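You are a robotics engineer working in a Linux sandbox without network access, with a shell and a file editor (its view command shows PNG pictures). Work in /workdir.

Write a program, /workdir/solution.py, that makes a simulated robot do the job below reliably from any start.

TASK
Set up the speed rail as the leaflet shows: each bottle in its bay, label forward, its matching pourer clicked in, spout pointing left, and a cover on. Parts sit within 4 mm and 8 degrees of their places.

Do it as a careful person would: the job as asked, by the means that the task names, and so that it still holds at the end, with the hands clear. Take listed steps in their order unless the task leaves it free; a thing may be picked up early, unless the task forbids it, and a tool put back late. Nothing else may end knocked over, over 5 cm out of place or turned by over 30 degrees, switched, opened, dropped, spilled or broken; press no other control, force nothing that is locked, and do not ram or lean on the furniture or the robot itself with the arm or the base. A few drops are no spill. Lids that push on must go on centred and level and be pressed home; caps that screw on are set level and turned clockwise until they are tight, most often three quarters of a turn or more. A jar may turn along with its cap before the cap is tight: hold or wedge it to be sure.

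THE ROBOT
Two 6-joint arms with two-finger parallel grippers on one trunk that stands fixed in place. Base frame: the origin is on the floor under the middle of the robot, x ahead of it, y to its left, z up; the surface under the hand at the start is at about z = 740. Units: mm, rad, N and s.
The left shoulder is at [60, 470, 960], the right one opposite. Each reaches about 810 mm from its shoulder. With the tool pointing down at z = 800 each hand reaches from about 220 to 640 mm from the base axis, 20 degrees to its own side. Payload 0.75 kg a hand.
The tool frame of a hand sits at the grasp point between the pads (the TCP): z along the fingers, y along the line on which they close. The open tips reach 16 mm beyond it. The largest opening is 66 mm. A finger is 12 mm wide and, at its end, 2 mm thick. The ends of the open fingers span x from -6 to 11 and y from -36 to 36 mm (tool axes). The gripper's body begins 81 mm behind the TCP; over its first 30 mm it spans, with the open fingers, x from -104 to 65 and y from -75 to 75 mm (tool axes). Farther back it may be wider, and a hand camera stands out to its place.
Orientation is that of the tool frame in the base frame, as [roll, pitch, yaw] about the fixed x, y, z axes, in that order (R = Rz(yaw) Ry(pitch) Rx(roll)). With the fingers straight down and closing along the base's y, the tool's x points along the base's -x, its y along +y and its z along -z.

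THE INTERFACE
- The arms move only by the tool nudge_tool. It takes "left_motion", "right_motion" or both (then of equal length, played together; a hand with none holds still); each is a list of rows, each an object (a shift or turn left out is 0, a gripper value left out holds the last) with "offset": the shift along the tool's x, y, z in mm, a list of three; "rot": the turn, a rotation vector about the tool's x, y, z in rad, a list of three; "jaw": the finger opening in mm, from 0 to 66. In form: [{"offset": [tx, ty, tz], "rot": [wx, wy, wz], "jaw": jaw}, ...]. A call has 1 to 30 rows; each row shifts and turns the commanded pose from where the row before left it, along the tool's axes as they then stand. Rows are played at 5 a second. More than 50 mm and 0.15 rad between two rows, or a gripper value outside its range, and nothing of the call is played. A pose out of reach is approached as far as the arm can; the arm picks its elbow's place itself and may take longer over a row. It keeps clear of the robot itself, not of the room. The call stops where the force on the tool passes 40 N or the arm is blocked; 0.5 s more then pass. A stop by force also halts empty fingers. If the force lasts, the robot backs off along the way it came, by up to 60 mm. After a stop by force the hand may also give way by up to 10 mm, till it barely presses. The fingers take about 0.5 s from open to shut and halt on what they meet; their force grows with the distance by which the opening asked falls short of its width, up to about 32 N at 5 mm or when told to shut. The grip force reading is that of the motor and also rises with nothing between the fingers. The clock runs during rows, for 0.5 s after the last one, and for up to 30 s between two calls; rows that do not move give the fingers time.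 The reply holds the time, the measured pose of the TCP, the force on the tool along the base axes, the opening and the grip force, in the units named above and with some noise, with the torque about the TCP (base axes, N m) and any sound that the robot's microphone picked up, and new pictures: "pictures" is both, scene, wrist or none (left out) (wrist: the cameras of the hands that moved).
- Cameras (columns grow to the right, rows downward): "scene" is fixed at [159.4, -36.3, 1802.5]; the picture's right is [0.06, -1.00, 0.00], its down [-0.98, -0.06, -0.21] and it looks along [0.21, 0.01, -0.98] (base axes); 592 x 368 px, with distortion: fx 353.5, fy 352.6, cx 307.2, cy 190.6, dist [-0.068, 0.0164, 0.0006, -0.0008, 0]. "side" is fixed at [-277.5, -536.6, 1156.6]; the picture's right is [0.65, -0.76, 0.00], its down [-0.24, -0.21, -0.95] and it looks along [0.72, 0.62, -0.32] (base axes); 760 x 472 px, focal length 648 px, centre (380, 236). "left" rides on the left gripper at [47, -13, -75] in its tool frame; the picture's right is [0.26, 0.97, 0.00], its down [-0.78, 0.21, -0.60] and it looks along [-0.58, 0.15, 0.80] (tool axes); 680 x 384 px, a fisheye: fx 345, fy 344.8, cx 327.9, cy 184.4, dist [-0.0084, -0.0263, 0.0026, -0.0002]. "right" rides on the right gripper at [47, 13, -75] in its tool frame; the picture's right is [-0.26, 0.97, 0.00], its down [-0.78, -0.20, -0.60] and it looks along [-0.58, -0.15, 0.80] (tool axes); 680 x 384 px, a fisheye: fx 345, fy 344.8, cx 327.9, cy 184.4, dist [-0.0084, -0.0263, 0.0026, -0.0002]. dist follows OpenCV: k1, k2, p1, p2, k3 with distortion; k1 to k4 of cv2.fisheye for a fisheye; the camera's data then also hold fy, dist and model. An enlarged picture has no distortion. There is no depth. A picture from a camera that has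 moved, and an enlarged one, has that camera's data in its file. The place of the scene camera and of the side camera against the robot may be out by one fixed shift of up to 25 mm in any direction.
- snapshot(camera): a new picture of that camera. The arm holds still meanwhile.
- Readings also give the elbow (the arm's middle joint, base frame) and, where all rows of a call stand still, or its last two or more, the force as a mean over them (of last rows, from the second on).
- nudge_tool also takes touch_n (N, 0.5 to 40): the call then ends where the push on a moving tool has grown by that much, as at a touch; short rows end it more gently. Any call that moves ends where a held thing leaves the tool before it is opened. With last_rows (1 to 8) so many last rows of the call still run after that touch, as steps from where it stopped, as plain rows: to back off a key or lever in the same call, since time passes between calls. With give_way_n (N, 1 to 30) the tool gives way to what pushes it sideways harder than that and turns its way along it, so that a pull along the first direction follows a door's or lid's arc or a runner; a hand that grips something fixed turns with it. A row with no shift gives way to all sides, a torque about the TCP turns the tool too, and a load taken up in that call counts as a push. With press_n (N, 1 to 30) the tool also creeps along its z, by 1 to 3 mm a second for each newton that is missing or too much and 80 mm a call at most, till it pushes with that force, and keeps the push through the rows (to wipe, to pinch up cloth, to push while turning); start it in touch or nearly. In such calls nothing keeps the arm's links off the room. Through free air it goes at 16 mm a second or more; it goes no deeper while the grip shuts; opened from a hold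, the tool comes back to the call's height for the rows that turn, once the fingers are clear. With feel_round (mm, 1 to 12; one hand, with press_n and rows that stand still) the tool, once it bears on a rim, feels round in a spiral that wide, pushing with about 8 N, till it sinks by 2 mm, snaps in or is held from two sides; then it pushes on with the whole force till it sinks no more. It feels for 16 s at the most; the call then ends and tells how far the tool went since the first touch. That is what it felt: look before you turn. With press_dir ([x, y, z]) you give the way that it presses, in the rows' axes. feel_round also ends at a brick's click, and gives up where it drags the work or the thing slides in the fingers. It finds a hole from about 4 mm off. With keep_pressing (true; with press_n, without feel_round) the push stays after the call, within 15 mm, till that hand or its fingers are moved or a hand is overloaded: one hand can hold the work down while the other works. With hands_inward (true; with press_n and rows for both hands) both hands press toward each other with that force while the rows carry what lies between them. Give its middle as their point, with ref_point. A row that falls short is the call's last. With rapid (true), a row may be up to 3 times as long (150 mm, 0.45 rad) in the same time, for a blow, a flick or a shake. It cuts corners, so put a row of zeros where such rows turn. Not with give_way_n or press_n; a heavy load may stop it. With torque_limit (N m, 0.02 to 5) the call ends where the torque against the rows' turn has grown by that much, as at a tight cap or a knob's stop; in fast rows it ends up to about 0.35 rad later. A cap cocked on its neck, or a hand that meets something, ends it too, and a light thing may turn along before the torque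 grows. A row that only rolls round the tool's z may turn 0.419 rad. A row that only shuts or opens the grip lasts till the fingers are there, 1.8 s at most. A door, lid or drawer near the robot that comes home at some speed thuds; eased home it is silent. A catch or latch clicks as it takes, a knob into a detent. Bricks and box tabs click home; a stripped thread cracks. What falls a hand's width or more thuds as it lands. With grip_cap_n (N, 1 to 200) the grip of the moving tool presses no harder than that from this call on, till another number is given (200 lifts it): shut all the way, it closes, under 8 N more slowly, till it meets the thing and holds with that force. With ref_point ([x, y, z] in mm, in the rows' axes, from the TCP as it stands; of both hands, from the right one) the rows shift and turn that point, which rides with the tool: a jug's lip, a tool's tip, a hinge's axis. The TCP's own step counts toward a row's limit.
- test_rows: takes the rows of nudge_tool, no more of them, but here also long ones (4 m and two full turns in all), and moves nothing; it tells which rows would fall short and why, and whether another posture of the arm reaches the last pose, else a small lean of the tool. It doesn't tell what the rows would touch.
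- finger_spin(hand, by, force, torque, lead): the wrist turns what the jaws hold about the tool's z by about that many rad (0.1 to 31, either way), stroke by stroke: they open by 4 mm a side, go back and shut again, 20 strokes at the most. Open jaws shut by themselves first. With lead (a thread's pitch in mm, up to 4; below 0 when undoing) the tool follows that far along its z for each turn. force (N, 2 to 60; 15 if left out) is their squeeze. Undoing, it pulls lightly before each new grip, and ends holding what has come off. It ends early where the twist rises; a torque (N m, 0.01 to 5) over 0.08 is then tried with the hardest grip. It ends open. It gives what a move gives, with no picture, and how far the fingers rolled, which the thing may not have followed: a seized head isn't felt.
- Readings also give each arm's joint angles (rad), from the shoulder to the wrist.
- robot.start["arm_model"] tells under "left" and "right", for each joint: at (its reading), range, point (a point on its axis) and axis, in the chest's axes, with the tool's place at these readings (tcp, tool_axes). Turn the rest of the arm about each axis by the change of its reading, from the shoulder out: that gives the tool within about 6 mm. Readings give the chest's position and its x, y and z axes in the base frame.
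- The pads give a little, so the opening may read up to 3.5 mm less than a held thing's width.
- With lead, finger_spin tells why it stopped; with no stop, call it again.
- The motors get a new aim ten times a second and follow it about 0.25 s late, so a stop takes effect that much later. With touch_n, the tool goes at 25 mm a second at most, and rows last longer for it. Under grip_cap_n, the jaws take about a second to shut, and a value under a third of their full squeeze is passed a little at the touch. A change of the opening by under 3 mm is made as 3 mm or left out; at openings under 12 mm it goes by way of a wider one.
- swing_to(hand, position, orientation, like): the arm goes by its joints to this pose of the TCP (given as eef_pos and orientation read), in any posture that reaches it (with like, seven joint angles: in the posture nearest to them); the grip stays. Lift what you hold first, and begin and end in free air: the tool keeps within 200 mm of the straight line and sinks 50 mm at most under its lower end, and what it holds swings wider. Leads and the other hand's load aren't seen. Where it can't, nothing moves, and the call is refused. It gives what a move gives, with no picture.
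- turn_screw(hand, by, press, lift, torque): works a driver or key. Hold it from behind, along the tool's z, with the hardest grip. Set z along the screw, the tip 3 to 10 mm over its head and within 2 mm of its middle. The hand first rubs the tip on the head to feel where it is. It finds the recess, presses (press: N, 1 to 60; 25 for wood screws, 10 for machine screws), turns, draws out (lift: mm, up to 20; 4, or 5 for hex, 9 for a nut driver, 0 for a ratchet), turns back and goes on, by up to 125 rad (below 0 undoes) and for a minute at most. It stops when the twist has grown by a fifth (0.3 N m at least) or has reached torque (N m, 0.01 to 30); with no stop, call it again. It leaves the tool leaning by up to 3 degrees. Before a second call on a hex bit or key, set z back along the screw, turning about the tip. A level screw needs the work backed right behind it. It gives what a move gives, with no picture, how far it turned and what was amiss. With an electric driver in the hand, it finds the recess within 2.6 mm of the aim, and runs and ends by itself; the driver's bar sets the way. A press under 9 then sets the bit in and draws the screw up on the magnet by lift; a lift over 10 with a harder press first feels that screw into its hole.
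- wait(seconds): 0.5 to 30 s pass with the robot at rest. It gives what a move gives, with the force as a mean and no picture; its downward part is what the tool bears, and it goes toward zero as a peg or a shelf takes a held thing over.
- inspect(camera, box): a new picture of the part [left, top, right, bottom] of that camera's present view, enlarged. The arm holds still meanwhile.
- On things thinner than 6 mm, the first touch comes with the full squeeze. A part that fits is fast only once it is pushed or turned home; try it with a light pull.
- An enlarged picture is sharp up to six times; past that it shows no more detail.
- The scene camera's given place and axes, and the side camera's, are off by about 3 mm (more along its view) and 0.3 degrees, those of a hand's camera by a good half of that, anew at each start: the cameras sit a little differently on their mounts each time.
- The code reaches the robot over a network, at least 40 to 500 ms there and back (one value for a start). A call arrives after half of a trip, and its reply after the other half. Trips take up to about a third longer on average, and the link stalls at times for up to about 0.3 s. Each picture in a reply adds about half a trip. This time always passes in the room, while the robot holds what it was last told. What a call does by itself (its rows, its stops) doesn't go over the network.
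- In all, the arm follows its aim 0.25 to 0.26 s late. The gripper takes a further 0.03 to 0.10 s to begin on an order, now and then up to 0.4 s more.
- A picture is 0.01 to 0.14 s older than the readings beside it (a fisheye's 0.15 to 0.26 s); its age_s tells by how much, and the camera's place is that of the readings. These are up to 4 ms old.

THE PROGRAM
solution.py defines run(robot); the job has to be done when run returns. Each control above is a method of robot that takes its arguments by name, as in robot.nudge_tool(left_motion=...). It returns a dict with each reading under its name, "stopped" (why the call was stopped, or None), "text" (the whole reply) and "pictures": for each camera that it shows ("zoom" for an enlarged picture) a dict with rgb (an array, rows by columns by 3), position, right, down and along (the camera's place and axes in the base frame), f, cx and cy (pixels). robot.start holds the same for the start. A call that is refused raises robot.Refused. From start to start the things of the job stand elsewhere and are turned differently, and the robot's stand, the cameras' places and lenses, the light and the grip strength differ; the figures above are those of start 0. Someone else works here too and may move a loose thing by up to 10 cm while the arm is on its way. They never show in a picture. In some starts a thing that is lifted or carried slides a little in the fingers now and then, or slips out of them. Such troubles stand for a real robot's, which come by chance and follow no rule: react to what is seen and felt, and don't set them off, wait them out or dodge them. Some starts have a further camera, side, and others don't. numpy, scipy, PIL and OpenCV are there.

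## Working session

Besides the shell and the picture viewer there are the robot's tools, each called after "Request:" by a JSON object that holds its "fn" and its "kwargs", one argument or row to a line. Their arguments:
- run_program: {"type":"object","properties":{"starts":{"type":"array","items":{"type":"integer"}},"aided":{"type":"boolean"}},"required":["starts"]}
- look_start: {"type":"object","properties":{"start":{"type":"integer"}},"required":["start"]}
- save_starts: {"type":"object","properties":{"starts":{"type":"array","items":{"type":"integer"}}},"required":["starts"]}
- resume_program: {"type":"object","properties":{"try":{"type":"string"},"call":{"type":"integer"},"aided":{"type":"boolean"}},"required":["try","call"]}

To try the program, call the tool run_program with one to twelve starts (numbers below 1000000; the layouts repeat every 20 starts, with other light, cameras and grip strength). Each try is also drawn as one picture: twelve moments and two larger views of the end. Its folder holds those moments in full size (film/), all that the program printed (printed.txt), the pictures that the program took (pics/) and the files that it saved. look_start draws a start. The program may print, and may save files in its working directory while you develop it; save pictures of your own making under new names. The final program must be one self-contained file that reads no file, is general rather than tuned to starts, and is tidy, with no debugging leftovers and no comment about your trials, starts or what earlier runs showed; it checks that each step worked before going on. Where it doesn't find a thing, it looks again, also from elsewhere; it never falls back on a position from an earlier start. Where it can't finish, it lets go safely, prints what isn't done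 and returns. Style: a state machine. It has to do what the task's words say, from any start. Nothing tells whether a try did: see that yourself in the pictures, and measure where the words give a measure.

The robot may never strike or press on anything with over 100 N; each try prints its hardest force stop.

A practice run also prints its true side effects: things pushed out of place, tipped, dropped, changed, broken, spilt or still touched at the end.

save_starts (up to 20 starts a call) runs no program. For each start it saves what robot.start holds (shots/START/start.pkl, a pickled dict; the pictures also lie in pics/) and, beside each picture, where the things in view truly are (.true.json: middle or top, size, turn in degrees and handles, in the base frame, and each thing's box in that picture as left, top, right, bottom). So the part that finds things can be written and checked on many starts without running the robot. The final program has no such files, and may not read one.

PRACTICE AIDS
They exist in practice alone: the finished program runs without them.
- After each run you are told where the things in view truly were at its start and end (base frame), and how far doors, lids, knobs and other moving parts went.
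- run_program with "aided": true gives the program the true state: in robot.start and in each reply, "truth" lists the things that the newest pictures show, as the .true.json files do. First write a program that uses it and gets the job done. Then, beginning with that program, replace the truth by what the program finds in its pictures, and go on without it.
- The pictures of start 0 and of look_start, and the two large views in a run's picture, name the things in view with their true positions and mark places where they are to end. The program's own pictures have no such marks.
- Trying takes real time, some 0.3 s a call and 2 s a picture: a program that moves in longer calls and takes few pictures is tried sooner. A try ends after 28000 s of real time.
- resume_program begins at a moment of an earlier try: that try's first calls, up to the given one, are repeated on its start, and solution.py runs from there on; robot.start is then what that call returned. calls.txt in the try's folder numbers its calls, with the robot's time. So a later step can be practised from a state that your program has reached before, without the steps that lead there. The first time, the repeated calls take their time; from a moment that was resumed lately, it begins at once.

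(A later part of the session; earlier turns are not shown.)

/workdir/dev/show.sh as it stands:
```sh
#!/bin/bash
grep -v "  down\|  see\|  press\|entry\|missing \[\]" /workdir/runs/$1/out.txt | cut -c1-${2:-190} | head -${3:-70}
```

Request:
{"fn": "resume_program", "kwargs": {
  "try": "028_start3",
  "call": 251,
  "aided": true
}}

```text
start 3: the program ran to its end; ended at 1182 s after 290 calls; force stops 0; side effects: rail bottle gin was dropped, not set down; rail bottle rum was dropped, not set down; rail bottle berry was dropped, not set down; rail bottle syrup was dropped, not set down; picture: runs/032_start3/film.png
truly, at the start (base frame, mm): gin batch bottle middle [587.0, -181.0, 820.0], turned 8.0 degrees; dust cover middle [327.0, 191.0, 771.0], turned 56.0 degrees; rum batch bottle middle [372.0, 402.0, 820.0], turned 91.0 degrees; dust cover middle [366.0, -89.0, 771.0], turned -130.0 degrees; lime batch bottle middle [442.0, -144.0, 820.0], turned 62.0 degrees; dust cover middle [365.0, -177.0, 771.0], turned 65.0 degrees; syrup batch bottle middle [484.0, 424.0, 820.0], turned -34.0 degrees; dust cover middle [228.0, -120.0, 771.0], turned 100.0 degrees; berry batch bottle middle [357.0, 500.0, 820.0], turned -55.0 degrees; dust cover middle [237.0, -195.0, 771.0], turned 67.0 degrees; blue pourer middle [236.0, 238.0, 789.0], turned -61.0 degrees; red pourer middle [234.0, 134.0, 789.0], turned -141.0 degrees; green pourer middle [238.0, 342.0, 789.0], turned -16.0 degrees; yellow pourer middle [237.0, 290.0, 789.0], turned -91.0 degrees; purple pourer middle [235.0, 186.0, 789.0], turned -111.0 degrees; pourer block middle [236.0, 238.0, 756.0], turned -91.0 degrees
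truly, at the end (base frame, mm): gin batch bottle middle [474.0, -206.0, 820.0], turned 57.0 degrees; dust cover middle [282.0, 26.0, 771.0], turned -165.0 degrees; rum batch bottle middle [339.0, 354.0, 820.0], turned 14.0 degrees; dust cover middle [366.0, -89.0, 771.0], turned -130.0 degrees; lime batch bottle middle [417.0, -235.0, 766.0], turned 177.0 degrees; dust cover middle [365.0, -177.0, 771.0], turned 65.0 degrees; syrup batch bottle middle [461.0, 58.0, 824.0], turned -91.0 degrees; dust cover middle [228.0, -120.0, 771.0], turned 100.0 degrees; berry batch bottle middle [334.0, 168.0, 766.0], turned 110.0 degrees; dust cover middle [237.0, -195.0, 771.0], turned 67.0 degrees; blue pourer middle [206.0, 224.0, 789.0], turned -52.0 degrees; red pourer middle [214.0, 124.0, 789.0], turned -139.0 degrees; green pourer middle [197.0, 330.0, 789.0], turned 19.0 degrees; yellow pourer middle [201.0, 277.0, 789.0], turned -102.0 degrees; purple pourer middle [211.0, 176.0, 789.0], turned -116.0 degrees; ice strainer middle [250.0, 750.0, 765.0], turned 90.0 degrees
Not done: the gin bottle.
Not done: the rum bottle.
Not done: the lime bottle.
Not done: the berry bottle.
Not done: the gin pourer.
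Not done: the rum pourer.
Not done: the lime pourer.
Not done: the syrup pourer.
Not done: the berry pourer.
Not done: the gin cover.
Not done: the rum cover.
Not done: the lime cover.
Not done: the syrup cover.
Not done: the berry cover.
```

```bash
cd /workdir; dev/show.sh 032_start3 | grep -v "\] parts"
```

```text
[16] missing ['lime bottle']
[55] searched ['lime bottle: None no truth']
[55] MOVE rum bottle left [134.53  10.     0.  ] [376.93 313.51 766.46] [338.36 352.72 740.  ] False
[58] sight 0.0 rum bottle: [ 60.6  -63.48  79.4 ] 179±180
[58] MOVE rum bottle left [133.96  10.     0.  ] [375.6  312.52 765.4 ] [337.42 352.11 740.  ] False
[61] sight 0.0 rum bottle: [ 60.62 -64.11  80.48] 179±180
[67] at hold [-0.47  0.18 -0.83]
[68] grip 24.8 24.0 [-0.83  1.27 -0.71] rum bottle: [ 60.62 -64.11  80.48] 179±180
[70] stood 23.2 12.7 [3.7 2.3 2.9] [-7.4  3.4  8. ]
[78] sight 3.27 rum bottle: [ 5.1  -5.32  1.06] -0±3
[89] missing ['lime bottle']
[128] searched ['lime bottle: None no truth']
[128] MOVE syrup bottle left [-111.25   10.      0.  ] [554.62 300.3  766.98] [574.54 351.54 740.  ] False
[132] sight 0.0 syrup bottle: [-23.32 -83.25  84.88] -179±180
[132] MOVE syrup bottle left [-111.42   10.      0.  ] [552.68 299.75 770.88] [572.75 350.93 740.  ] False
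[134] sight 0.0 syrup bottle: [-23.12 -81.81  80.38] -179±180
[139] at hold [-0.58 -0.69 -1.09]
[140] grip 24.3 24.0 [-0.97 -1.14 -1.9 ] syrup bottle: [-23.12 -81.81  80.38] 180±180
[142] stood 23.0 13.7 [-1.44 -2.32 -1.53] [17.7 -2.7 -5.8]
[150] sight 29.34 syrup bottle: [ 5.29 -8.6   1.77] -40±29
[153] sight 2.1 syrup bottle: [ 5.99 -9.19  2.27] 0±2
[164] missing ['lime bottle']
[203] searched ['lime bottle: None no truth']
[203] MOVE syrup bottle left [ 40.    24.   -99.73] [566.99 343.81 742.27] [462.14  47.53 744.  ] True
[205] sight 93.74 syrup bottle: [ 5.88 -8.97  2.16] 0±2
[210] at hold [-0.99  0.34  0.09]
[211] grip 26.6 23.6 [-1.08  0.37 -1.11] syrup bottle: [ 5.88 -8.97  2.16] 0±2
[212] lifted 26.6 [ 4.27  3.39 61.84]
[216] in hand [-0.59  0.37  0.  ] [-0.25  0.07 -0.  ] was [  1.37 -11.33   0.77] -0.2 tilt 2 now [  0.79 -10.95   0.77] -0.2 tilt 2
[239] sight 1.95 syrup bottle: [ 1.77 -8.86  1.08] -1±2
[239] CHECK syrup bottle [0.64 1.61 1.08] -1.01 ([461.0, 58.0, 744.0], 179.0, 0)
[251] missing ['lime bottle']
[290] searched ['lime bottle: None no truth']
[290] END wall 622.67
```

```bash
cd /workdir; ls; ls dev src; wc -l src/*; cat dev/mk.sh; cat dev/main.py; cat dev/resume.py; cat dev/main_r2.py
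```

```text
dev
pics
runs
shots
solution.py
src
start0
dev:
a.png
arm0.py
b.png
base.py
cal_004_start0.pkl
cal_004_start4.pkl
e1.py
e10.py
e11.py
e12.py
e13.py
e14.py
e15.py
e16.py
e17.py
e18.py
e19.py
e2.py
e20.py
e21.py
e22.py
e23.py
e24.py
e25.py
e26.py
e27.py
e28.py
e29.py
e3.py
e4.py
e5.py
e6.py
e7.py
e8.py
e9.py
ed.py
fin.py
fit1.py
fit2.py
fit3.py
fit4.py
fit5.py
fit6.py
flag.py
fr.py
inh.py
inj_drop.py
inj_trim.py
leaf.py
leafT.png
lib.py
main.py
main_d1.py
main_r1.py
main_r2.py
mk.sh
plot.py
pnp.py
rec.py
resume.py
sc.py
shifts012.pkl
show.sh
sk.py
slides.py
src_v1
src_v2
src_v3
src_v4
sum.sh
t.py
t10.py
t11.py
t12.py
t13.py
t14.py
t15.py
t15b.py
t16.py
t17.py
t18.py
t19.py
t2.py
t20.py
t21.py
t22.py
t23.py
t24.py
t25.py
t26.py
t27.py
t28.py
t29.py
t3.py
t30.py
t31.py
t4.py
t5.py
t6.py
t7.py
t8.py
t9.py
tr.py
v.py

src:
10_geometry.py
20_vision.py
25_parts.py
27_kinds.py
30_arm.py
35_calibration.py
40_bench.py
50_plan.py
60_job.py
  107 src/10_geometry.py
  259 src/20_vision.py
  102 src/25_parts.py
  215 src/27_kinds.py
  281 src/30_arm.py
   84 src/35_calibration.py
  216 src/40_bench.py
  237 src/50_plan.py
  389 src/60_job.py
 1890 total
#!/bin/bash
cd /workdir; cat src/[0-9]*.py dev/rec.py "$@" > solution.py
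def run(robot):
    robot=Rec(robot); job=Job(robot); T0=time.time()
    try: job.run()
    except Exception: note('CRASH',traceback.format_exc()); note(robot.last['text'][:300]); print('CRASH')
    finally:
        note('END wall',time.time()-T0,'MB',__import__('resource').getrusage(0).ru_maxrss//1024,'rail',job.bench.rail.p,np.degrees(job.bench.rail.heading))
        robot.save(); pickle.dump(STATES,open('states.pkl','wb'))
def up(p): return None if p is None else Pose(*p)
def restored(robot,run,n):
    now=robot.start; robot=Rec(robot); robot.last=now
    robot.start=pickle.load(open(f'/workdir/runs/{run}/log.pkl','rb'))[0]
    ST=pickle.load(open(f'/workdir/runs/{run}/states.pkl','rb')); S=ST[max(k for k in ST if k<=n)][1]
    job=Job(robot); b=job.bench
    b.rail,b.leaflet,b.block,b.correction=map(up,(S['rail'],S['leaflet'],S['block'],S['corr']))
    for p,(ps,d,i,dn) in zip(b.parts,S['parts']): p.pose,p.doubt,p.in_bay,p.done=up(ps),d,i,dn; p.clicked=dn and p.kind is POURER
    for a,e in zip(job.arms,S['errors']): a.errors=e; a.take(now); a.aim=a.orders([a.pose],0)[0]
    return robot,job
def go(robot,job,first):
    T0=time.time(); job.prepare=lambda: first; job.prepare.__name__='resume'
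    try: job.run()
    except Exception: note('CRASH',traceback.format_exc()); print('CRASH')
    finally: note('END wall',time.time()-T0); robot.save(); pickle.dump(STATES,open('states.pkl','wb'))
def run(robot):
    robot,job=restored(robot,RUN,CALL)
    for p in job.bench.parts:
        if not p.in_bay: p.pose=None; p.done=False
        if p.kind.name in SKIP and not p.in_bay: p.done=True
    _choose=job.choose; N=[0]
    def choose():
        note('parts',[(str(p),p.pose.p.round().tolist(),'LIES') for p in job.bench.parts if p.pose and p.pose.lies])
        if N[0]>=MOVES: return None
        s=_choose(); N[0]+= s==job.pick; return s
    job.choose=choose
    go(robot,job,job.survey)
```

```bash
cd /workdir; cat src/60_job*
```

```text
# ------------------------------------------------------------------- the job

PATIENCE = 220   # states without progress before giving up; a trouble counts as twelve


class Job:
    """The state machine: each state is a method that returns the next one."""

    def __init__(self, robot):
        self.robot = robot
        self.arms = [Arm(robot, "left"), Arm(robot, "right")]
        self.bench = Bench(robot)
        self.shunned = []   # arms and tool poses that gave trouble
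        self.move = None

    def due(self):
        """The parts of the present step that are not done yet."""
        left = [part for part in self.bench.parts if not part.done]
        return [part for part in left if part.kind is left[0].kind]

    # getting about

    def travel(self, arm, goal, jaw=None):
        """Go to the goal by a free way, easing into each leg and out of it."""
        router = Router(arm, self.bench.solids(), max(arm.opening, jaw or 0))
        poses = []
        for a, b in itertools.pairwise(router.route(arm.pose, goal)):
            count = math.ceil(norm((b - a) * [1, 1, 1, 300, 300]) / (22 if arm.held else 30)) + 1
            poses += [stance_pose(a + (b - a) * (1 - math.cos(math.pi * k / count)) / 2) for k in range(1, count + 1)]
        arm.lag = np.zeros(6)
        arm.follow(poses[:-1] + [goal], jaw)

    def parking(self, arm):
        return Pose([170, 700 * arm.side, 1120], tool_axes(1.1 * arm.side, 0))

    def park(self, arm):
        if norm(arm.pose.p - self.parking(arm).p) > 60:
            self.travel(arm, self.parking(arm), OPEN)

    def reachable(self, arm, poses, clear):
        """Which of the tool poses the arm can take with room to spare."""
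        router = Router(arm, self.bench.solids(), arm.opening if arm.held else OPEN)
        return [k for k, pose in enumerate(poses) if arm.leeway(arm.solve(pose)) > 0.1 and router.room(pose)[1].min() > clear]

    # looking with a hand

    def sight(self, arm, part):
        """Find the part from where the hand is."""
        kind = part.kind
        view = arm.look(part.pose([0, 0, kind.middle]), kind.size)
        if arm.held:
            view.mask(arm.pose(arm.load()))
        found = kind.locate(view, part.pose, part.bay, part.in_bay, 12)
        if found:
            part.update(found[0].pose, found[1])
        note("sight", found and np.degrees(found[1]), vs_truth(part))
        return found

    def study(self, arm, part, near):
        """Look at the part from one good viewpoint after another until its pose is sure."""
        kind, point = part.kind, part.pose([0, 0, part.kind.middle])
        asides = (-0.37, 0.37) if arm.held else (0.0,)
        poses = [arm.viewpoint(point, heading, lean, kind.distance, aside)
                 for heading in HEADINGS[::2] for lean in LEANS[:5] for aside in asides]
        poses = [poses[k] for k in self.reachable(arm, poses, 15)]
        eyes = np.array([pose(arm.mount.p) for pose in poses]).reshape(-1, 3)
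        hiding = gaps(np.linspace(point, eyes, 20), self.bench.solids(self.bench.stack(part))).min((0, 2), initial=99) < 15
        costs = 2.0 * hiding + [0.3 * norm(pose.since(near)[3:]) for pose in poses]
        seen = False
        for _ in range(min(3, len(poses))):
            k = (costs + kind.poor_view(part.pose, eyes)).argmin()
            costs += norm(eyes - eyes[k]) < 60
            self.travel(arm, poses[k], None if arm.held else OPEN)
            arm.rest()
            found = self.sight(arm, part)
            seen = seen or bool(found)
            if found and (found[1] < rad(4) or not kind.facing or arm.held):
                break
        return seen

    def not_there(self, part):
        self.bench.false_alarms.append(part.pose.p)
        part.hidden = False
        return Trouble(f"the {part} is not where it was")

    # states

    def prepare(self):
        for arm in self.arms:
            arm.glide(Pose([330, 330 * arm.side, 1120], tool_axes(0, 0)), 40)
            arm.swing(self.parking(arm))
        view = self.bench.find_rail()
        self.calibration = Calibration(self.arms, view, self.bench.rail)
        self.bench.rail, self.bench.correction = self.calibration.rail(), self.calibration.scene_correction()
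        self.bench.find_leaflet()
        self.bench.survey()
        return self.calibrate

    def calibrate(self):
        """Show the rail to each hand's camera from postures that differ as much as they can."""
        bench, calibration = self.bench, self.calibration
        for arm in self.arms:
            choices = [(point, arm.viewpoint(point, heading, lean, distance)) for distance in (300, 360)
                       for point in bench.rail([(0, y * arm.side, 0) for y in (-90, 20, 130)])
                       for heading in np.radians(range(-100, 61, 20)) * arm.side for lean in LEANS[:4]]
            choices = [choices[k] for k in self.reachable(arm, [pose for _, pose in choices], 65)]
            postures = np.array([arm.solve(pose) for _, pose in choices])
            novelty = 9 - 0.01 * norm(postures - postures.mean(0))
            for _ in range(min(16, len(choices))):
                k = novelty.argmax()
                novelty = np.minimum(novelty, norm(postures - postures[k]))
                point, pose = choices[k]
                self.travel(arm, pose)
                arm.rest()
                calibration.add(arm, arm.look(point, 300))
                if calibration.count(arm) >= 8:
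                    break
            self.park(arm)
        calibration.refine()
        note("cal", norm(calibration.misfits(calibration.errors)), calibration.errors[3:9], [np.degrees(a.errors[:6]) for a in self.arms], [a.errors[6:9] for a in self.arms])
        if min(map(calibration.count, self.arms)) < 4:
            raise Trouble("the hands' cameras did not make out the rail")
        bench.rail, bench.correction = calibration.rail(), calibration.scene_correction()
        bench.find_leaflet()
        bench.block = self.calibration = None
        for part in bench.parts:
            part.pose = None
        return self.survey

    def survey(self):
        for arm in self.arms:
            self.park(arm)
        self.bench.survey()
        note("missing", [str(part) for part in self.bench.parts if not part.pose])
        return self.choose if all(part.pose for part in self.due()) else self.search

    def search(self):
        """Look over the table with the hands' cameras for what is not found from above."""
        bench, views = self.bench, []
        for arm in self.arms:
            for point in bench.rail([(x, y * arm.side, TABLE - RAIL_TOP) for y in (310, 100) for x in (110, -50, -190)]):
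                poses = [arm.viewpoint(point, heading, lean, 330) for lean in LEANS[:3] for heading in HEADINGS[::3]]
                poses = [poses[k] for k in self.reachable(arm, poses, 40)]
                if poses:
                    self.travel(arm, max(poses, key=lambda pose: arm.leeway(arm.solve(pose))), OPEN)
                    arm.rest()
                    views.append(arm.look(point, 190))
            self.park(arm)
        missing = [part for part in self.due() if not part.pose]
        bench.survey(views, missing)
        for part in missing:
            part.hidden = bool(part.pose)
        note("searched", [vs_truth(part, list(REC.truth.values())) for part in missing])
        return self.choose

    def choose(self):
        self.move = None
        if not self.due():
            return None
        kind, found = self.due()[0].kind, [part for part in self.due() if part.pose]
        if kind is COVER:
            loose = [part for part in found if not part.in_bay]
            for part, bay in zip(sorted(loose, key=lambda part: -part.pose.p[1]), sorted(part.bay for part in loose)):
                part.bay = bay
        standing = [part for part in found if not part.pose.lies]
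        rightings = (righting(self.bench, self.arms, part, self.shunned) for part in found if part.pose.lies)
        move = next(filter(None, rightings), None) or standing and Planner(self.bench, self.arms, standing, self.shunned).first_move()
        if not move:
            raise Trouble(f"there is no way to go on with the {kind.name}s")
        note("MOVE", move.part, move.arm.name, np.degrees([wrap(move.heading), move.lean, wrap(move.target.heading - move.part.pose.heading)]), move.part.pose.p, move.target.p, move.to_bay)
        for arm in self.arms:
            if arm is not move.arm:
                self.park(arm)
        self.move = move
        return self.examine if (kind is BOTTLE or move.righting) and not move.part.studied else self.pick

    def examine(self):
        """Read off closely where a label or a spout faces, then plan again with that."""
        move = self.move
        if not self.study(move.arm, move.part, move.hold()):
            raise self.not_there(move.part)
        move.part.studied = True
        return self.choose

    def pick(self):
        move = self.move
        arm, part, kind = move.arm, move.part, move.part.kind
        self.shunned.append((arm, move.hold()))
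        self.travel(arm, backed(move.hold()), kind.opening)
        arm.settle(backed(move.hold()), 3)
        if not self.sight(arm, part):
            raise self.not_there(part)
        if kind.facing and not part.studied and max(3 * part.doubt, abs(wrap(part.pose.heading - move.origin.heading))) > rad(10):
            self.shunned.pop()
            return self.examine
        hold, move.origin = move.hold(), part.pose
        arm.creep(backed(hold), hold)
        arm.settle(hold, 1.2, 4)
        note("at hold", arm.pose.p - hold.p)
        arm.grip(0, kind.squeeze)
        note("grip", arm.opening, arm.squeeze, arm.pose.p - hold.p, vs_truth(part))
        if abs(arm.opening - kind.width) > (4 if move.righting else 2.5):
            raise Trouble(f"the {part} is not in the grip")
        arm.held, arm.in_hand, arm.snapped = part, arm.pose.inverse() @ part.pose, False
        arm.in_hand.p[1] -= arm.in_hand([0, 0, kind.grip])[1]
        part.pose, part.hidden, part.in_bay = None, False, False
        self.shunned.pop()
        if kind is POURER and move.from_bay:
            move.seated, move.pressed = arm.pose, True
            return self.trim
        if kind is BOTTLE and move.righting:
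            return self.stand_up
        arm.glide(hold.shifted(kind.lift * UP), 8, hold)
        note("lifted", arm.opening, arm.pose.p - hold.p)
        return self.carry

    def stand_up(self):
        """Raise a fallen bottle by its neck. It swivels in a light grip, while its foot slides along and then stays."""
        move = self.move
        arm, hold, (radius, _) = move.arm, move.arm.pose, BOTTLE.bulk[0]
        tilts = np.radians(np.arange(87, -1, -3))
        ahead = np.interp(tilts, np.radians([35, 90]), [55 + radius, 0]) + BOTTLE.grip * np.sin(tilts) - radius * np.cos(tilts)
        heights = BOTTLE.grip * np.cos(tilts) + radius * np.sin(tilts)
        poses = [hold.shifted((x - BOTTLE.grip) * radial(move.origin.heading) + (z - radius - 1) * UP) for x, z in zip(ahead, heights)]
        arm.in_hand, move.pressed = poses[-1].inverse() @ upright(poses[-1](BOTTLE.pad) - BOTTLE.grip * UP), True
        arm.grip(0, 14)
        arm.follow(poses)
        note("stood", arm.opening, arm.squeeze, arm.pose.p - poses[-1].p, arm.force)
        return self.release

    def regard_load(self, arm):
        """Measure how the part sits in the fingers."""
        part, kind = arm.held, arm.held.kind
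        pose = arm.pose @ arm.in_hand
        view = arm.look(pose([0, 0, kind.grip - 10]), kind.size)
        match = kind.locate_held(view, pose, self.move.righting or not arm.grips_well())
        sketch(view, kind.held_outline, match, "in hand " + kind.name)
        note("in hand", match.pose.p - pose.p, np.degrees(match.pose.since(pose)[3:]), "was", held_truth(part, pose), "now", held_truth(part, match.pose))
        arm.in_hand = arm.pose.inverse() @ match.pose

    def carry(self):
        move = self.move
        arm, part, kind = move.arm, move.part, move.part.kind
        if move.to_bay and kind is not BOTTLE:
            if not self.study(arm, self.bench.under(part), move.target @ arm.in_hand.inverse()):
                raise Trouble(f"the {self.bench.under(part)} is not in sight")
            move.target = upright(self.bench.goal(part).p, move.target.heading)
        self.travel(arm, (move.target @ arm.in_hand.inverse()).shifted(kind.lift * UP))
        arm.rest()
        self.regard_load(arm)
        return self.insert

    def insert(self):
        """Lower the part into its place; where it lands on a rim, try again a little to each side."""
        move = self.move
        arm, kind = move.arm, move.part.kind
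        for shift in [0 * UP, *2.5 * radial(np.arange(4) * math.tau / 4), *4.5 * radial((np.arange(6) + 0.5) * math.tau / 6)]:
            move.seated = (move.target @ arm.in_hand.inverse()).shifted(shift)
            if arm.lower(move.seated, kind.lift, kind.entry + 4):
                return self.trim if kind is POURER and move.to_bay else self.press
            note("STUCK", arm.pose.p - move.seated.p, arm.force)
            arm.glide(move.seated.shifted(kind.lift * UP), 8)
            self.regard_load(arm)
        raise Trouble(f"the {move.part} does not go into its place")

    def trim(self):
        """Turn a pourer true where it sits. After the click its bottle turns with it, and they share what is amiss."""
        move = self.move
        arm, bottle = move.arm, self.bench.under(move.part)
        self.regard_load(arm)
        pose = arm.pose @ arm.in_hand
        angle = wrap(move.target.heading - pose.heading)
        if move.part.clicked:
            angle = (angle + wrap(self.bench.goal(bottle).heading - bottle.pose.heading)) / 2
            bottle.pose = upright(bottle.pose.p, bottle.pose.heading + angle)
        if move.part.clicked or abs(angle) > rad(3):
            move.seated = upright(pose.p, angle) @ Pose(-pose.p) @ move.seated
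            arm.glide(move.seated, 4)
            note("trim", np.degrees(angle), arm.pose.since(move.seated), arm.force)
        return self.press

    def press(self):
        """Press the part home; a pourer goes into its bottle with a click."""
        move = self.move
        arm, part = move.arm, move.part
        move.pressed = move.to_bay and part.kind is POURER
        for force in (7, 12, 16, 20, 24, 28, 8, 18, 26, 32) if move.pressed and not part.clicked else (4,):
            arm.follow([move.seated], press=force)
            note("  press", force, arm.pose.p - move.seated.p, np.degrees(arm.pose.since(move.seated)[3:]), arm.force, sound())
            if arm.snapped or norm(arm.force) > 34:
                break
        return self.release

    def release(self):
        move = self.move
        arm, part, kind = move.arm, move.part, move.part.kind
        arm.follow([arm.pose], press=kind.weight)
        pose = arm.pose @ arm.in_hand
        part.pose, part.in_bay = tipped([*pose.p[:2], move.target.p[2]], pose.heading, move.target.tilt), move.to_bay
        part.doubt, part.studied = rad(5) if arm.grips_well() and not move.righting else math.pi, False
        part.clicked |= move.pressed and arm.snapped and kind is POURER
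        arm.held, hold = None, arm.pose
        arm.grip(kind.opening + 4)
        arm.creep(hold, backed(hold), 20)
        return self.check

    def check(self):
        arm, part = self.move.arm, self.move.part
        if not self.study(arm, part, arm.pose):
            part.in_bay = part.clicked
            raise Trouble(f"the {part} is not where it was set down")
        part.studied = True
        if part.in_bay:
            off = part.pose.since(self.bench.goal(part))
            note("CHECK", part, off[:3], np.degrees(off[5]), raw_truth(part))
            part.checks += 1
            part.done = part.kind.sits_right(part, off)
            if not part.done:
                raise Trouble(f"the {part} does not sit right yet")
        return self.survey

    def recover(self):
        """After a trouble, go on with what is still in the hand, or else get clear and look again."""
        move = self.move
        if move and move.arm.grips():
            move.setbacks += 1
            return self.release if move.pressed else self.retry if move.setbacks < 6 else self.abandon
        state = self.survey
        if move:
            arm, part = move.arm, move.part
            for end, in_bay in ((move.origin, move.from_bay), (move.target, move.to_bay)):
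                if arm.held and in_bay and norm((arm.pose(arm.in_hand.p) - end.p)[:2]) < 30:   # it may have fallen into its place
                    part.pose, part.doubt, part.in_bay, state = end, math.pi, True, self.check
            arm.held, self.move = None, move if state == self.check else None
            arm.grip(min(max(arm.opening, part.kind.opening), OPEN))
            if arm.leeway(arm.solve(backed(arm.pose))) > 0.02:
                arm.glide(backed(arm.pose))
        for arm in self.arms:
            arm.swing(arm.aim)
        return state

    def retry(self):
        """Lift the part clear and carry it again; after a slip or further failures, take it back to where it stood."""
        move = self.move
        arm, kind = move.arm, move.part.kind
        arm.rest()
        self.regard_load(arm)
        for end in (move.origin, move.target):
            *aside, rise = end.p + kind.lift * UP - arm.pose(arm.in_hand.p)
            if norm(aside) < 25 and rise > 5:
                arm.glide(arm.pose.shifted(rise * UP), 8)
        arm.swing(arm.aim)
        if move.setbacks == 3:
            self.shunned.append((arm, move.target @ arm.in_hand.inverse()))
        if not move.righting and (move.setbacks >= 3 or not arm.grips_well()):
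            heading = (Pose(R=tool_axes(move.heading, move.lean)) @ arm.in_hand).heading
            move.target, move.to_bay = upright(move.origin.p, heading), move.from_bay
        return self.carry

    def abandon(self):
        """Set the held part down on what is under it, let go and stop."""
        arm, kind = self.move.arm, self.move.part.kind
        with contextlib.suppress(Blocked):
            arm.creep(arm.pose, arm.pose.shifted((TABLE - kind.bottom - arm.pose(arm.in_hand.p)[2]) * UP), 8)
        arm.held = None
        arm.grip(kind.opening)
        with contextlib.suppress(Blocked):
            arm.glide(backed(arm.pose))

    def run(self):
        state, effort = self.prepare, collections.Counter()   # by the number of parts done
        while state:
            done = sum(part.done for part in self.bench.parts)
            try:
                effort[done] += 1
                state = state()
            except (Trouble, self.robot.Refused) as trouble:
                print(f"{state.__name__}: {trouble}")
                note("TROUBLE", state.__name__, trouble, sound())
                effort[done] += 12
                state = None if state in (self.prepare, self.calibrate, self.abandon) else self.recover
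            if effort[done] > (PATIENCE if state == self.survey else 2 * PATIENCE):
                state = None
            keep(self, state)
        for part in self.bench.parts:
            if not part.done:
                print(f"Not done: the {part}.")
```

```bash
cd /workdir; cat src/10_geometry.py src/20_vision.py src/25_parts.py
```

```text
import collections
import contextlib
import functools
import itertools
import math

import cv2
import numpy as np
from scipy.optimize import linear_sum_assignment
from scipy.sparse.csgraph import dijkstra
from scipy.spatial.transform import Rotation

rad = math.radians
UP = np.array([0.0, 0.0, 1.0])


# ------------------------------------------------------------------ geometry

def turn(vector):
    """Rotation matrix of a rotation vector."""
    return cv2.Rodrigues(np.asarray(vector, float))[0]


def turn_vector(matrix):
    return Rotation.from_matrix(matrix).as_rotvec()


def about_y(angle):
    c, s = math.cos(angle), math.sin(angle)
    return np.array([[c, 0, s], [0, 1, 0], [-s, 0, c]])


def about_z(angle):
    c, s = math.cos(angle), math.sin(angle)
    return np.array([[c, -s, 0], [s, c, 0], [0, 0, 1]])


def wrap(angle):
    return (angle + math.pi) % math.tau - math.pi


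def norm(vectors):
    return np.linalg.norm(vectors, axis=-1)


def unit(vectors):
    return vectors / np.maximum(norm(vectors), 1e-9)[..., None]


def radial(angles):
    """Level unit vectors at these headings."""
    return np.stack([np.cos(angles), np.sin(angles), np.zeros_like(angles)], -1)


def mean_angle(angles, weights):
    """The weighted mean of these angles and their spread round it."""
    mean = math.atan2(weights @ np.sin(angles), weights @ np.cos(angles))
    return mean, math.sqrt(weights @ wrap(angles - mean) ** 2 / weights.sum())


class Pose:
    """A place p and axes R (as columns)."""

    def __init__(self, p=(0, 0, 0), R=np.eye(3)):
        self.p = np.array(p, float)
        self.R = R

    def __call__(self, points):
        return np.asarray(points, float) @ self.R.T + self.p

    def __matmul__(self, other):
        return Pose(self(other.p), self.R @ other.R)

    def inverse(self):
        return Pose(-self.R.T @ self.p, self.R.T)

    def shifted(self, by):
        return Pose(self.p + by, self.R)

    def varied(self, twist):
        """Shifted by twist[:3] and turned about its own place by twist[3:], in the outer axes."""
        return Pose(self.p + twist[:3], turn(twist[3:]) @ self.R)

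    def since(self, other):
        """The twist that leads from the other pose to this one."""
        return np.r_[self.p - other.p, turn_vector(self.R @ other.R.T)]

    @property
    def heading(self):
        return math.atan2(self.R[1, 0] - self.R[0, 1], self.R[0, 0] + self.R[1, 1])

    @property
    def tilt(self):
        return math.acos(min(1.0, self.R[2, 2]))

    @property
    def lies(self):
        return self.tilt > rad(45)


def upright(p, heading=0.0):
    return Pose(p, about_z(heading))


def tipped(p, heading, tilt):
    """With its top leaning towards the heading."""
    return Pose(p, about_z(heading) @ about_y(tilt))


# -------------------------------------------------------------------- vision

class Outline:
    """Edges of a part as samples in its own frame.

    A sample has a point and a tangent; `bulge` moves it sideways as the camera sees it (the
    outline of something round); it shows only where `facing` points at the camera; `shade`
    is +1 where it gets brighter across the edge, -1 where darker and 0 where that is open.
    `cores` are upright cylinders (radius, bottom, top) that hide the samples behind them.
    """

    def __init__(self, cores=()):
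        self.cores = cores
        self.points, self.tangents, self.facing = (np.zeros((0, 3)) for _ in range(3))
        self.bulge, self.shade = np.zeros(0), np.zeros(0)
        self.tags = np.zeros(0, str)

    def add(self, tag, points, tangents, bulge=0.0, facing=(0, 0, 0), shade=0):
        n = len(points)
        self.points = np.r_[self.points, points]
        self.tangents = np.r_[self.tangents, np.broadcast_to(unit(tangents), (n, 3))]
        self.facing = np.r_[self.facing, np.broadcast_to(facing, (n, 3))]
        self.bulge = np.r_[self.bulge, np.broadcast_to(bulge, n)]
        self.shade = np.r_[self.shade, np.full(n, shade)]
        self.tags = np.r_[self.tags, np.full(n, tag)]
        return self

    def ring(self, tag, radius, z, n=36, facing=(0, 0), span=math.pi, centre=(0, 0), **more):
        """A level circle or arc; facing gives the outward and the upward part."""
        angles = ((np.arange(n) + 0.5) / n * 2 - 1) * span
        out = radial(angles)
        return self.add(tag, radius * out + [*centre, z], radial(angles + math.pi / 2),
                        facing=facing[0] * out + facing[1] * UP, **more)

    def line(self, tag, a, b, n=8, **more):
        a, b = np.array(a, float), np.array(b, float)
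        return self.add(tag, a + np.outer((np.arange(n) + 0.5) / n, b - a), b - a, **more)

    def tube(self, tag, a, b, radius_a, radius_b, n=8, shade=0):
        """Both flanks of a round rod."""
        radii = radius_a + (np.arange(n) + 0.5) / n * (radius_b - radius_a)
        self.line(tag, a, b, n, bulge=radii, shade=shade)
        return self.line(tag, b, a, n, bulge=radii[::-1], shade=shade)

    def only(self, *tags):
        part = Outline(self.cores)
        keep = np.isin(self.tags, tags)
        for name in ("points", "tangents", "facing", "bulge", "shade", "tags"):
            setattr(part, name, getattr(self, name)[keep])
        return part

    def without(self, *tags):
        return self.only(*set(self.tags) - set(tags))

    def hidden(self, points, eye):
        hidden = np.zeros(len(points), bool)
        way = eye - points
        nearest = -(points * way)[:, :2].sum(1) / np.maximum((way * way)[:, :2].sum(1), 1e-9)
        for radius, *ends in self.cores:
            first, last = np.sort((np.array(ends)[:, None] - points[:, 2]) / (way[:, 2] + 1e-9), 0)
            share = np.clip(nearest, np.maximum(first, 0), last)
            hidden |= (last > 0) & (norm((points + share[:, None] * way)[:, :2]) < radius)
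        return hidden


def shares(colours):
    return (colours + 1) / (colours + 1).sum(-1, keepdims=True)


def off_tint(tints, tint, least, most):
    """How far the tints lie from a range of strengths of one tint."""
    strength = np.clip(tints @ tint / (tint @ tint + 1e-9), least, most)
    return norm(tints - strength[..., None] * tint)


class View:
    """An enlarged (so distortion-free) picture with the pose of its camera."""

    BINS = 8

    def __init__(self, picture, correction=Pose()):
        self.image = cv2.GaussianBlur(picture["rgb"].astype(np.float32), (0, 0), 0.9)
        self.size = np.array(self.image.shape[1::-1])
        self.focal = picture["f"]
        self.centre = np.array([picture["cx"], picture["cy"]]) - 0.5
        axes = np.array([picture["right"], picture["down"], picture["along"]], float).T
        self.given = Pose(picture["position"], Rotation.from_matrix(axes).as_matrix())
        self.camera = correction @ self.given
        self.free = np.ones(self.image.shape[:2], np.uint8)
        self.edge_maps = {}

    def project(self, points):
        local = (points - self.camera.p) @ self.camera.R
        return self.focal * local[..., :2] / np.maximum(local[..., 2:], 1.0) + self.centre

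    def scale(self, point):
        """Pixels to the millimetre at a point."""
        return self.focal / max((point - self.camera.p) @ self.camera.R[:, 2], 30.0)

    def mask(self, points, margin=3):
        """Leave out what the hull of these points covers."""
        points = points[(points - self.camera.p) @ self.camera.R[:, 2] > 10]
        if len(points) > 2:
            hull = cv2.convexHull(self.project(points).round().astype(np.int32))
            cv2.fillConvexPoly(self.free, hull, 0)
            cv2.polylines(self.free, [hull], True, 0, round(2 * margin))

    def shows(self, pixels):
        inside = ((pixels > 2) & (pixels < self.size - 3)).all(-1)
        at = np.clip(pixels, 0, self.size - 1).astype(int)
        return inside & (self.free[at[..., 1], at[..., 0]] > 0)

    def sample(self, pixels):
        grid = pixels.reshape(len(pixels), -1, 2).astype(np.float32)
        colours = cv2.remap(self.image, grid, None, cv2.INTER_LINEAR, borderMode=cv2.BORDER_REPLICATE)
        return colours.reshape(pixels.shape[:-1] + (3,))

    def tints(self, points):
        """The colour at each point as shares of red, green and blue, less those of the picture's grey."""
        everywhere = shares(self.image[::8, ::8].reshape(-1, 3))
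        greyest = everywhere[norm(everywhere - 1 / 3).argsort()[:len(everywhere) // 2]]
        return shares(self.sample(self.project(points))) - np.median(greyest, 0)

    def edge_points(self, outline, pose):
        """Where the samples lie in the room, their normals in the picture, and which face us."""
        points, tangents = pose(outline.points), outline.tangents @ pose.R.T
        across = np.cross(points - self.camera.p, tangents)
        sine = np.clip(outline.bulge / np.maximum(norm(across), 1.0), -0.8, 0.8)
        points = points + unit(across) * (outline.bulge / np.sqrt(1 - sine ** 2))[:, None]
        sight = unit(points - self.camera.p)
        normals = unit(np.cross(sight, tangents) @ self.camera.R[:, :2])
        facing = ((outline.facing @ pose.R.T) * sight).sum(1) <= 0.0
        facing &= ~outline.hidden(*map(pose.inverse(), (points, self.camera.p)))
        return points, normals, facing & (np.abs((sight * tangents).sum(1)) < 0.99)

    def trace(self, outline, pose):
        points, normals, facing = self.edge_points(outline, pose)
        pixels = self.project(points)
        return pixels, normals, facing & self.shows(pixels)

    def edges(self, pixels, normals, reach, shade):
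        """The edges met across each sample: their distances in pixels and strengths (0 to 1)."""
        steps = np.arange(-math.ceil(reach) - 2, math.ceil(reach) + 3.0)
        lines = pixels[:, None] + steps[:, None] * normals[:, None]
        along = 1.5 * normals[:, None, ::-1] * [1, -1]
        before, middle, after = (self.sample(lines + k * along) for k in (-1, 0, 1))
        profile = (before + middle + after) / 3
        slope = (profile[:, 2:] - profile[:, :-2]) / 2
        size = norm(slope)
        low, peak, high = size[:, :-2], size[:, 1:-1], size[:, 2:]
        askew = norm(after - before)[:, 2:-2] / 3
        found = (peak > low) & (peak >= high) & (peak > 1.5 * askew) & self.shows(lines[:, 2:-2])
        found &= slope[:, 1:-1].sum(-1) * shade[:, None] >= 0
        where = steps[2:-2] + np.clip((high - low) / np.maximum(4 * peak - 2 * low - 2 * high, 1e-6), -0.5, 0.5)
        return where, found * peak ** 2 / (peak ** 2 + 3.0 ** 2)

    def edge_map(self, slack):
        """For each direction, how far an edge within `slack` pixels stands out from its surroundings."""
        slack = max(1, round(slack))
        if slack not in self.edge_maps:
            gx, gy = (cv2.Sobel(self.image, -1, *order) / 8 for order in ((1, 0), (0, 1)))
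            xx, xy, yy = (gx * gx).sum(2), (gx * gy).sum(2), (gy * gy).sum(2)
            disc = cv2.getStructuringElement(cv2.MORPH_ELLIPSE, (2 * slack + 1,) * 2)
            maps = []
            for angle in np.arange(self.BINS) * math.pi / self.BINS:
                c, s = math.cos(angle), math.sin(angle)
                power = c * c * xx + 2 * c * s * xy + s * s * yy
                layer = cv2.dilate((power / (xx + yy + 1e-3)) ** 4 * power / (power + 3.0 ** 2), disc)
                layer = cv2.GaussianBlur(layer, (0, 0), slack / 2)
                maps.append(layer - cv2.blur(layer, (12 * slack + 1,) * 2))
            self.edge_maps[slack] = np.array(maps)
        return self.edge_maps[slack]


def search(view, outline, pose, shifts, step):
    """How well the outline matches at each of these shifts of the pose, which lie `step` mm apart."""
    maps = view.edge_map(0.6 * step * view.scale(pose.p + shifts.mean(0)))
    scores = np.zeros(len(shifts))
    blocks = np.unique(np.round(shifts / 50), axis=0, return_inverse=True)[1].ravel()
    for block in range(blocks.max() + 1):
        these = shifts[blocks == block]
        middle = these.mean(0)
        points, normals, facing = view.edge_points(outline, pose.shifted(middle))
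        bins = np.round(np.arctan2(normals[facing, 1], normals[facing, 0]) / math.pi * view.BINS).astype(int)
        pixels = view.project(points[facing] + (these - middle)[:, None])
        at = np.clip(pixels + 0.5, 0, view.size - 1).astype(int)
        shown = view.shows(pixels)
        total = (maps[bins % view.BINS, at[..., 1], at[..., 0]] * shown).sum(1)
        scores[blocks == block] = total / np.maximum(shown.sum(1), 0.7 * facing.sum() + 1)
    return scores


def level_grid(reach, step):
    ticks = np.arange(-round(reach / step), round(reach / step) + 1) * step
    grid = np.array([(x, y, 0.0) for x in ticks for y in ticks])
    return grid[norm(grid) <= reach + 0.5 * step]


class Match:
    """An outline fitted to a picture: its pose, how firmly that is fixed, and which samples met an edge."""

    def __init__(self, pose, firmness, tags, met):
        self.pose, self.firmness, self.tags, self.met = pose, firmness, tags, met

    def support(self, *tags):
        met = self.met[np.isin(self.tags, tags)] if tags else self.met
        return met.sum() / max(len(met), 5)


def fit(view, outline, pose, spread, reach=3.0, expected=None):
    """Fit the outline to the edges within `reach` mm.

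    `spread` is the doubt about the expected pose, as six standard deviations or a covariance.
    """
    expected = expected or pose
    spread = np.asarray(spread, float)
    prior = np.linalg.inv(spread) if spread.ndim == 2 else np.diag(spread ** -2.0)
    probes = np.diag([0.1] * 3 + [0.001] * 3)
    scale = view.scale(pose.p)
    finest = max(0.8, 0.22 * scale)
    widths = np.geomspace(max(reach * scale / 2, finest), finest, 4)
    for width in [*widths, finest]:
        pixels, normals, shown = view.trace(outline, pose)
        if shown.sum() < 6:
            return Match(pose, np.zeros((6, 6)), outline.tags[:0], np.zeros(0))
        slopes = np.array([((view.trace(outline, pose.varied(probe))[0] - pixels) * normals).sum(1) / probe.sum()
                           for probe in probes]).T[shown]
        where, strength = view.edges(pixels[shown], normals[shown], 3 * width, outline.shade[shown])
        twist, off = np.zeros(6), pose.since(expected)
        for _ in range(6):
            weights = strength * np.exp(-0.5 * ((where - (slopes @ twist)[:, None]) / width) ** 2)
            total = weights.sum(1)
            met = total / (total + 0.15)
            aims = (weights * where).sum(1) / np.maximum(total, 1e-9)
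            weighted = slopes.T * met / width ** 2
            twist = np.linalg.solve(weighted @ slopes + prior, weighted @ aims - prior @ off)
        pose = pose.varied(twist)
    return Match(pose, weighted @ slopes, outline.tags[shown], np.minimum(total, 1.0))


def best_places(scores, grid, count, apart):
    """Indices of the highest scores that lie well apart."""
    scores, chosen = scores.copy(), []
    for _ in range(count):
        chosen.append(int(scores.argmax()))
        scores[norm(grid - grid[chosen[-1]]) < apart] = -1
    return chosen


def find(view, outline, pose, reach, step, spread, turns=(0.0,), tries=3):
    """Search the picture within reach of the pose, fit at the likeliest places and keep the best."""
    grid = level_grid(reach, step)
    poses = [pose.varied([0, 0, 0, 0, 0, angle]) for angle in turns]
    scores = np.array([search(view, outline, each, grid, step) for each in poses])
    matches = [fit(view, outline, poses[scores[:, k].argmax()].shifted(grid[k]), spread, 1.5 * step)
               for k in best_places(scores.max(0), grid, tries, 2.5 * step)]
    return max(matches, key=lambda match: match.met.sum())


# --------------------------------------------------------------------- parts

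TABLE, BAY_FLOOR, BLOCK_TOP, RAIL_TOP = 740.0, 744.0, 772.0, 783.0
BAY_PITCH, HOLE_PITCH = 85.0, 52.0
DRINKS = ("gin", "rum", "lime", "syrup", "berry")   # the bays from left to right
LABEL_SPAN = rad(77)
SPOUT_TIP = np.array([9.0, 0.0, 55.5])
LEAFLET_WIDTH, LEAFLET_DEPTH, LEAFLET_HEIGHT = 420.0, 150.0, 262.0


def rectangle(outline, half_x, half_y, spacing):
    corners = [(half_x, -half_y, 0), (half_x, half_y, 0), (-half_x, half_y, 0), (-half_x, -half_y, 0)]
    for k, half in enumerate((half_y, half_x) * 2):
        outline.line("side", corners[k], corners[(k + 1) % 4], max(8, round(2 * half / spacing)))
    return outline


def rail_outline():
    """The rail's top plate, from its middle."""
    outline = rectangle(Outline(), 40, 215, 14)
    for bay in range(-2, 3):
        outline.ring("hole", 31.0, 0, 28, centre=(0, BAY_PITCH * bay))
    return outline


def block_outline():
    """The top of the pourers' block; each seat shows either a flange or its hole."""
    outline = rectangle(Outline(), 21.7, 128, 7)
    for hole, radius in itertools.product(range(-2, 3), (10.65, 17.0)):
        outline.ring("seat", radius, 0, 12, centre=(0, HOLE_PITCH * hole))
    return outline


def leaflet_outline():
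    """The leaning sheet, from the middle of its lower edge."""
    half = LEAFLET_WIDTH / 2
    corners = [(0, half, 0), (0, -half, 0), (LEAFLET_DEPTH, -half, LEAFLET_HEIGHT), (LEAFLET_DEPTH, half, LEAFLET_HEIGHT)]
    outline = Outline()
    for k in range(4):
        outline.line("side", corners[k], corners[(k + 1) % 4], 25, shade=-1)
    return outline


def bottle_outline():
    """From the middle of the foot, with the label towards x."""
    outline = Outline()
    outline.ring("foot", 27.8, 2.5, 24, facing=(1, 0)).tube("foot", (0, 0, 5), (0, 0, 45), 28.1, 28.1, 5)
    outline.tube("body", (0, 0, 45), (0, 0, 107), 28.1, 28.1, 10).ring("shoulder", 27.7, 110.5, 24, facing=(-1, 0))
    outline.ring("level", 23.6, 111.5, 48).tube("drink", (0, 0, 45), (0, 0, 108), 25.5, 25.5, 8)
    outline.ring("neck", 14.0, 160, 20).tube("neck", (0, 0, 138), (0, 0, 150), 12.6, 12.6, 3)
    outline.tube("neck", (0, 0, 153), (0, 0, 159), 14.0, 14.0, 2)
    for z in (52.1, 54.7, 56.2, 98.0, 99.4, 102.2):
        outline.ring("label", 28.3, z, 12, facing=(1, 0), span=LABEL_SPAN)
    for out in radial(np.array([-LABEL_SPAN, LABEL_SPAN])):
        outline.line("seam", 28.3 * out + 55 * UP, 28.3 * out + 97 * UP, 12, facing=out)
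    return outline


def pourer_outline():
    """From the middle of the flange's underside, with the spout towards x."""
    outline = Outline([(12.4, 3.2, 15.7), (16.4, 0.0, 2.9)])
    outline.ring("flange", 17.0, 0.3, 36, facing=(1, 0)).ring("flange", 16.85, 2.9, 36, facing=(-1, 0))
    outline.ring("collar", 12.8, 3.2, 24, facing=(1, 0)).ring("collar", 12.5, 16.0, 24, facing=(-1, 0))
    outline.tube("collar", (0, 0, 5), (0, 0, 15), 12.8, 12.8, 5)
    bend = np.array([-2.05, 0.0, 36.4])
    along = unit(SPOUT_TIP - bend)
    outline.tube("spout", (-2, 0, 19), bend - 3 * UP, 4.65, 3.9, 8).tube("spout", bend + 3 * along, SPOUT_TIP, 3.7, 2.55, 12)
    axes = about_y(math.acos(along[2]))
    angles = np.arange(12) * math.tau / 12
    return outline.add("tip", SPOUT_TIP + 2.55 * radial(angles) @ axes.T, radial(angles + math.pi / 2) @ axes.T)


def cover_outline():
    """From the middle of the rim, which has a dark band."""
    outline = Outline()
    outline.ring("band", 16.6, 0, 30, facing=(1, 0), shade=1).ring("band", 16.6, 3.9, 30, facing=(1, 0), shade=-1)
    outline.ring("back", 16.6, 0, 16, facing=(-1, 0)).ring("back", 16.6, 3.9, 16, facing=(-1, 0))
    outline.tube("wall", (0, 0, 6), (0, 0, 54), 16.35, 16.35, 8)
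    return outline.ring("top", 15.5, 57, 24, facing=(-1, 0))


def held_cover_outline():
    """The band as it shows from close above, through the cover's wall."""
    outline = Outline()
    outline.ring("band", 15.6, 0, 30, facing=(1, 0), shade=1).ring("band", 15.6, 3.95, 30, facing=(1, 0), shade=-1)
    return outline.ring("back", 15.6, 1.95, 30, facing=(-1, 0), shade=-1).ring("back", 15.6, 6, 30, facing=(-1, 0), shade=1)


def side_outline(tubes, rings):
    """A round part on its side, from tubes (bottom, top and their radii) and rings (radius, z, shade)."""
    outline = Outline()
    for bottom, top, *radii in tubes:
        outline.tube("flank", bottom * UP, top * UP, *radii, round(1.3 * math.sqrt(top - bottom)))
    for radius, z, shade in rings:
        outline.ring("flank", radius, z, 8 + round(radius / 2), facing=(1, 0), shade=shade)
    outline.tags = np.array(["right", "across", "left"])[1 + np.sign(outline.tangents[:, 2]).astype(int)]
    return outline


RAIL, LEAFLET, BLOCK = rail_outline(), leaflet_outline(), block_outline()
```

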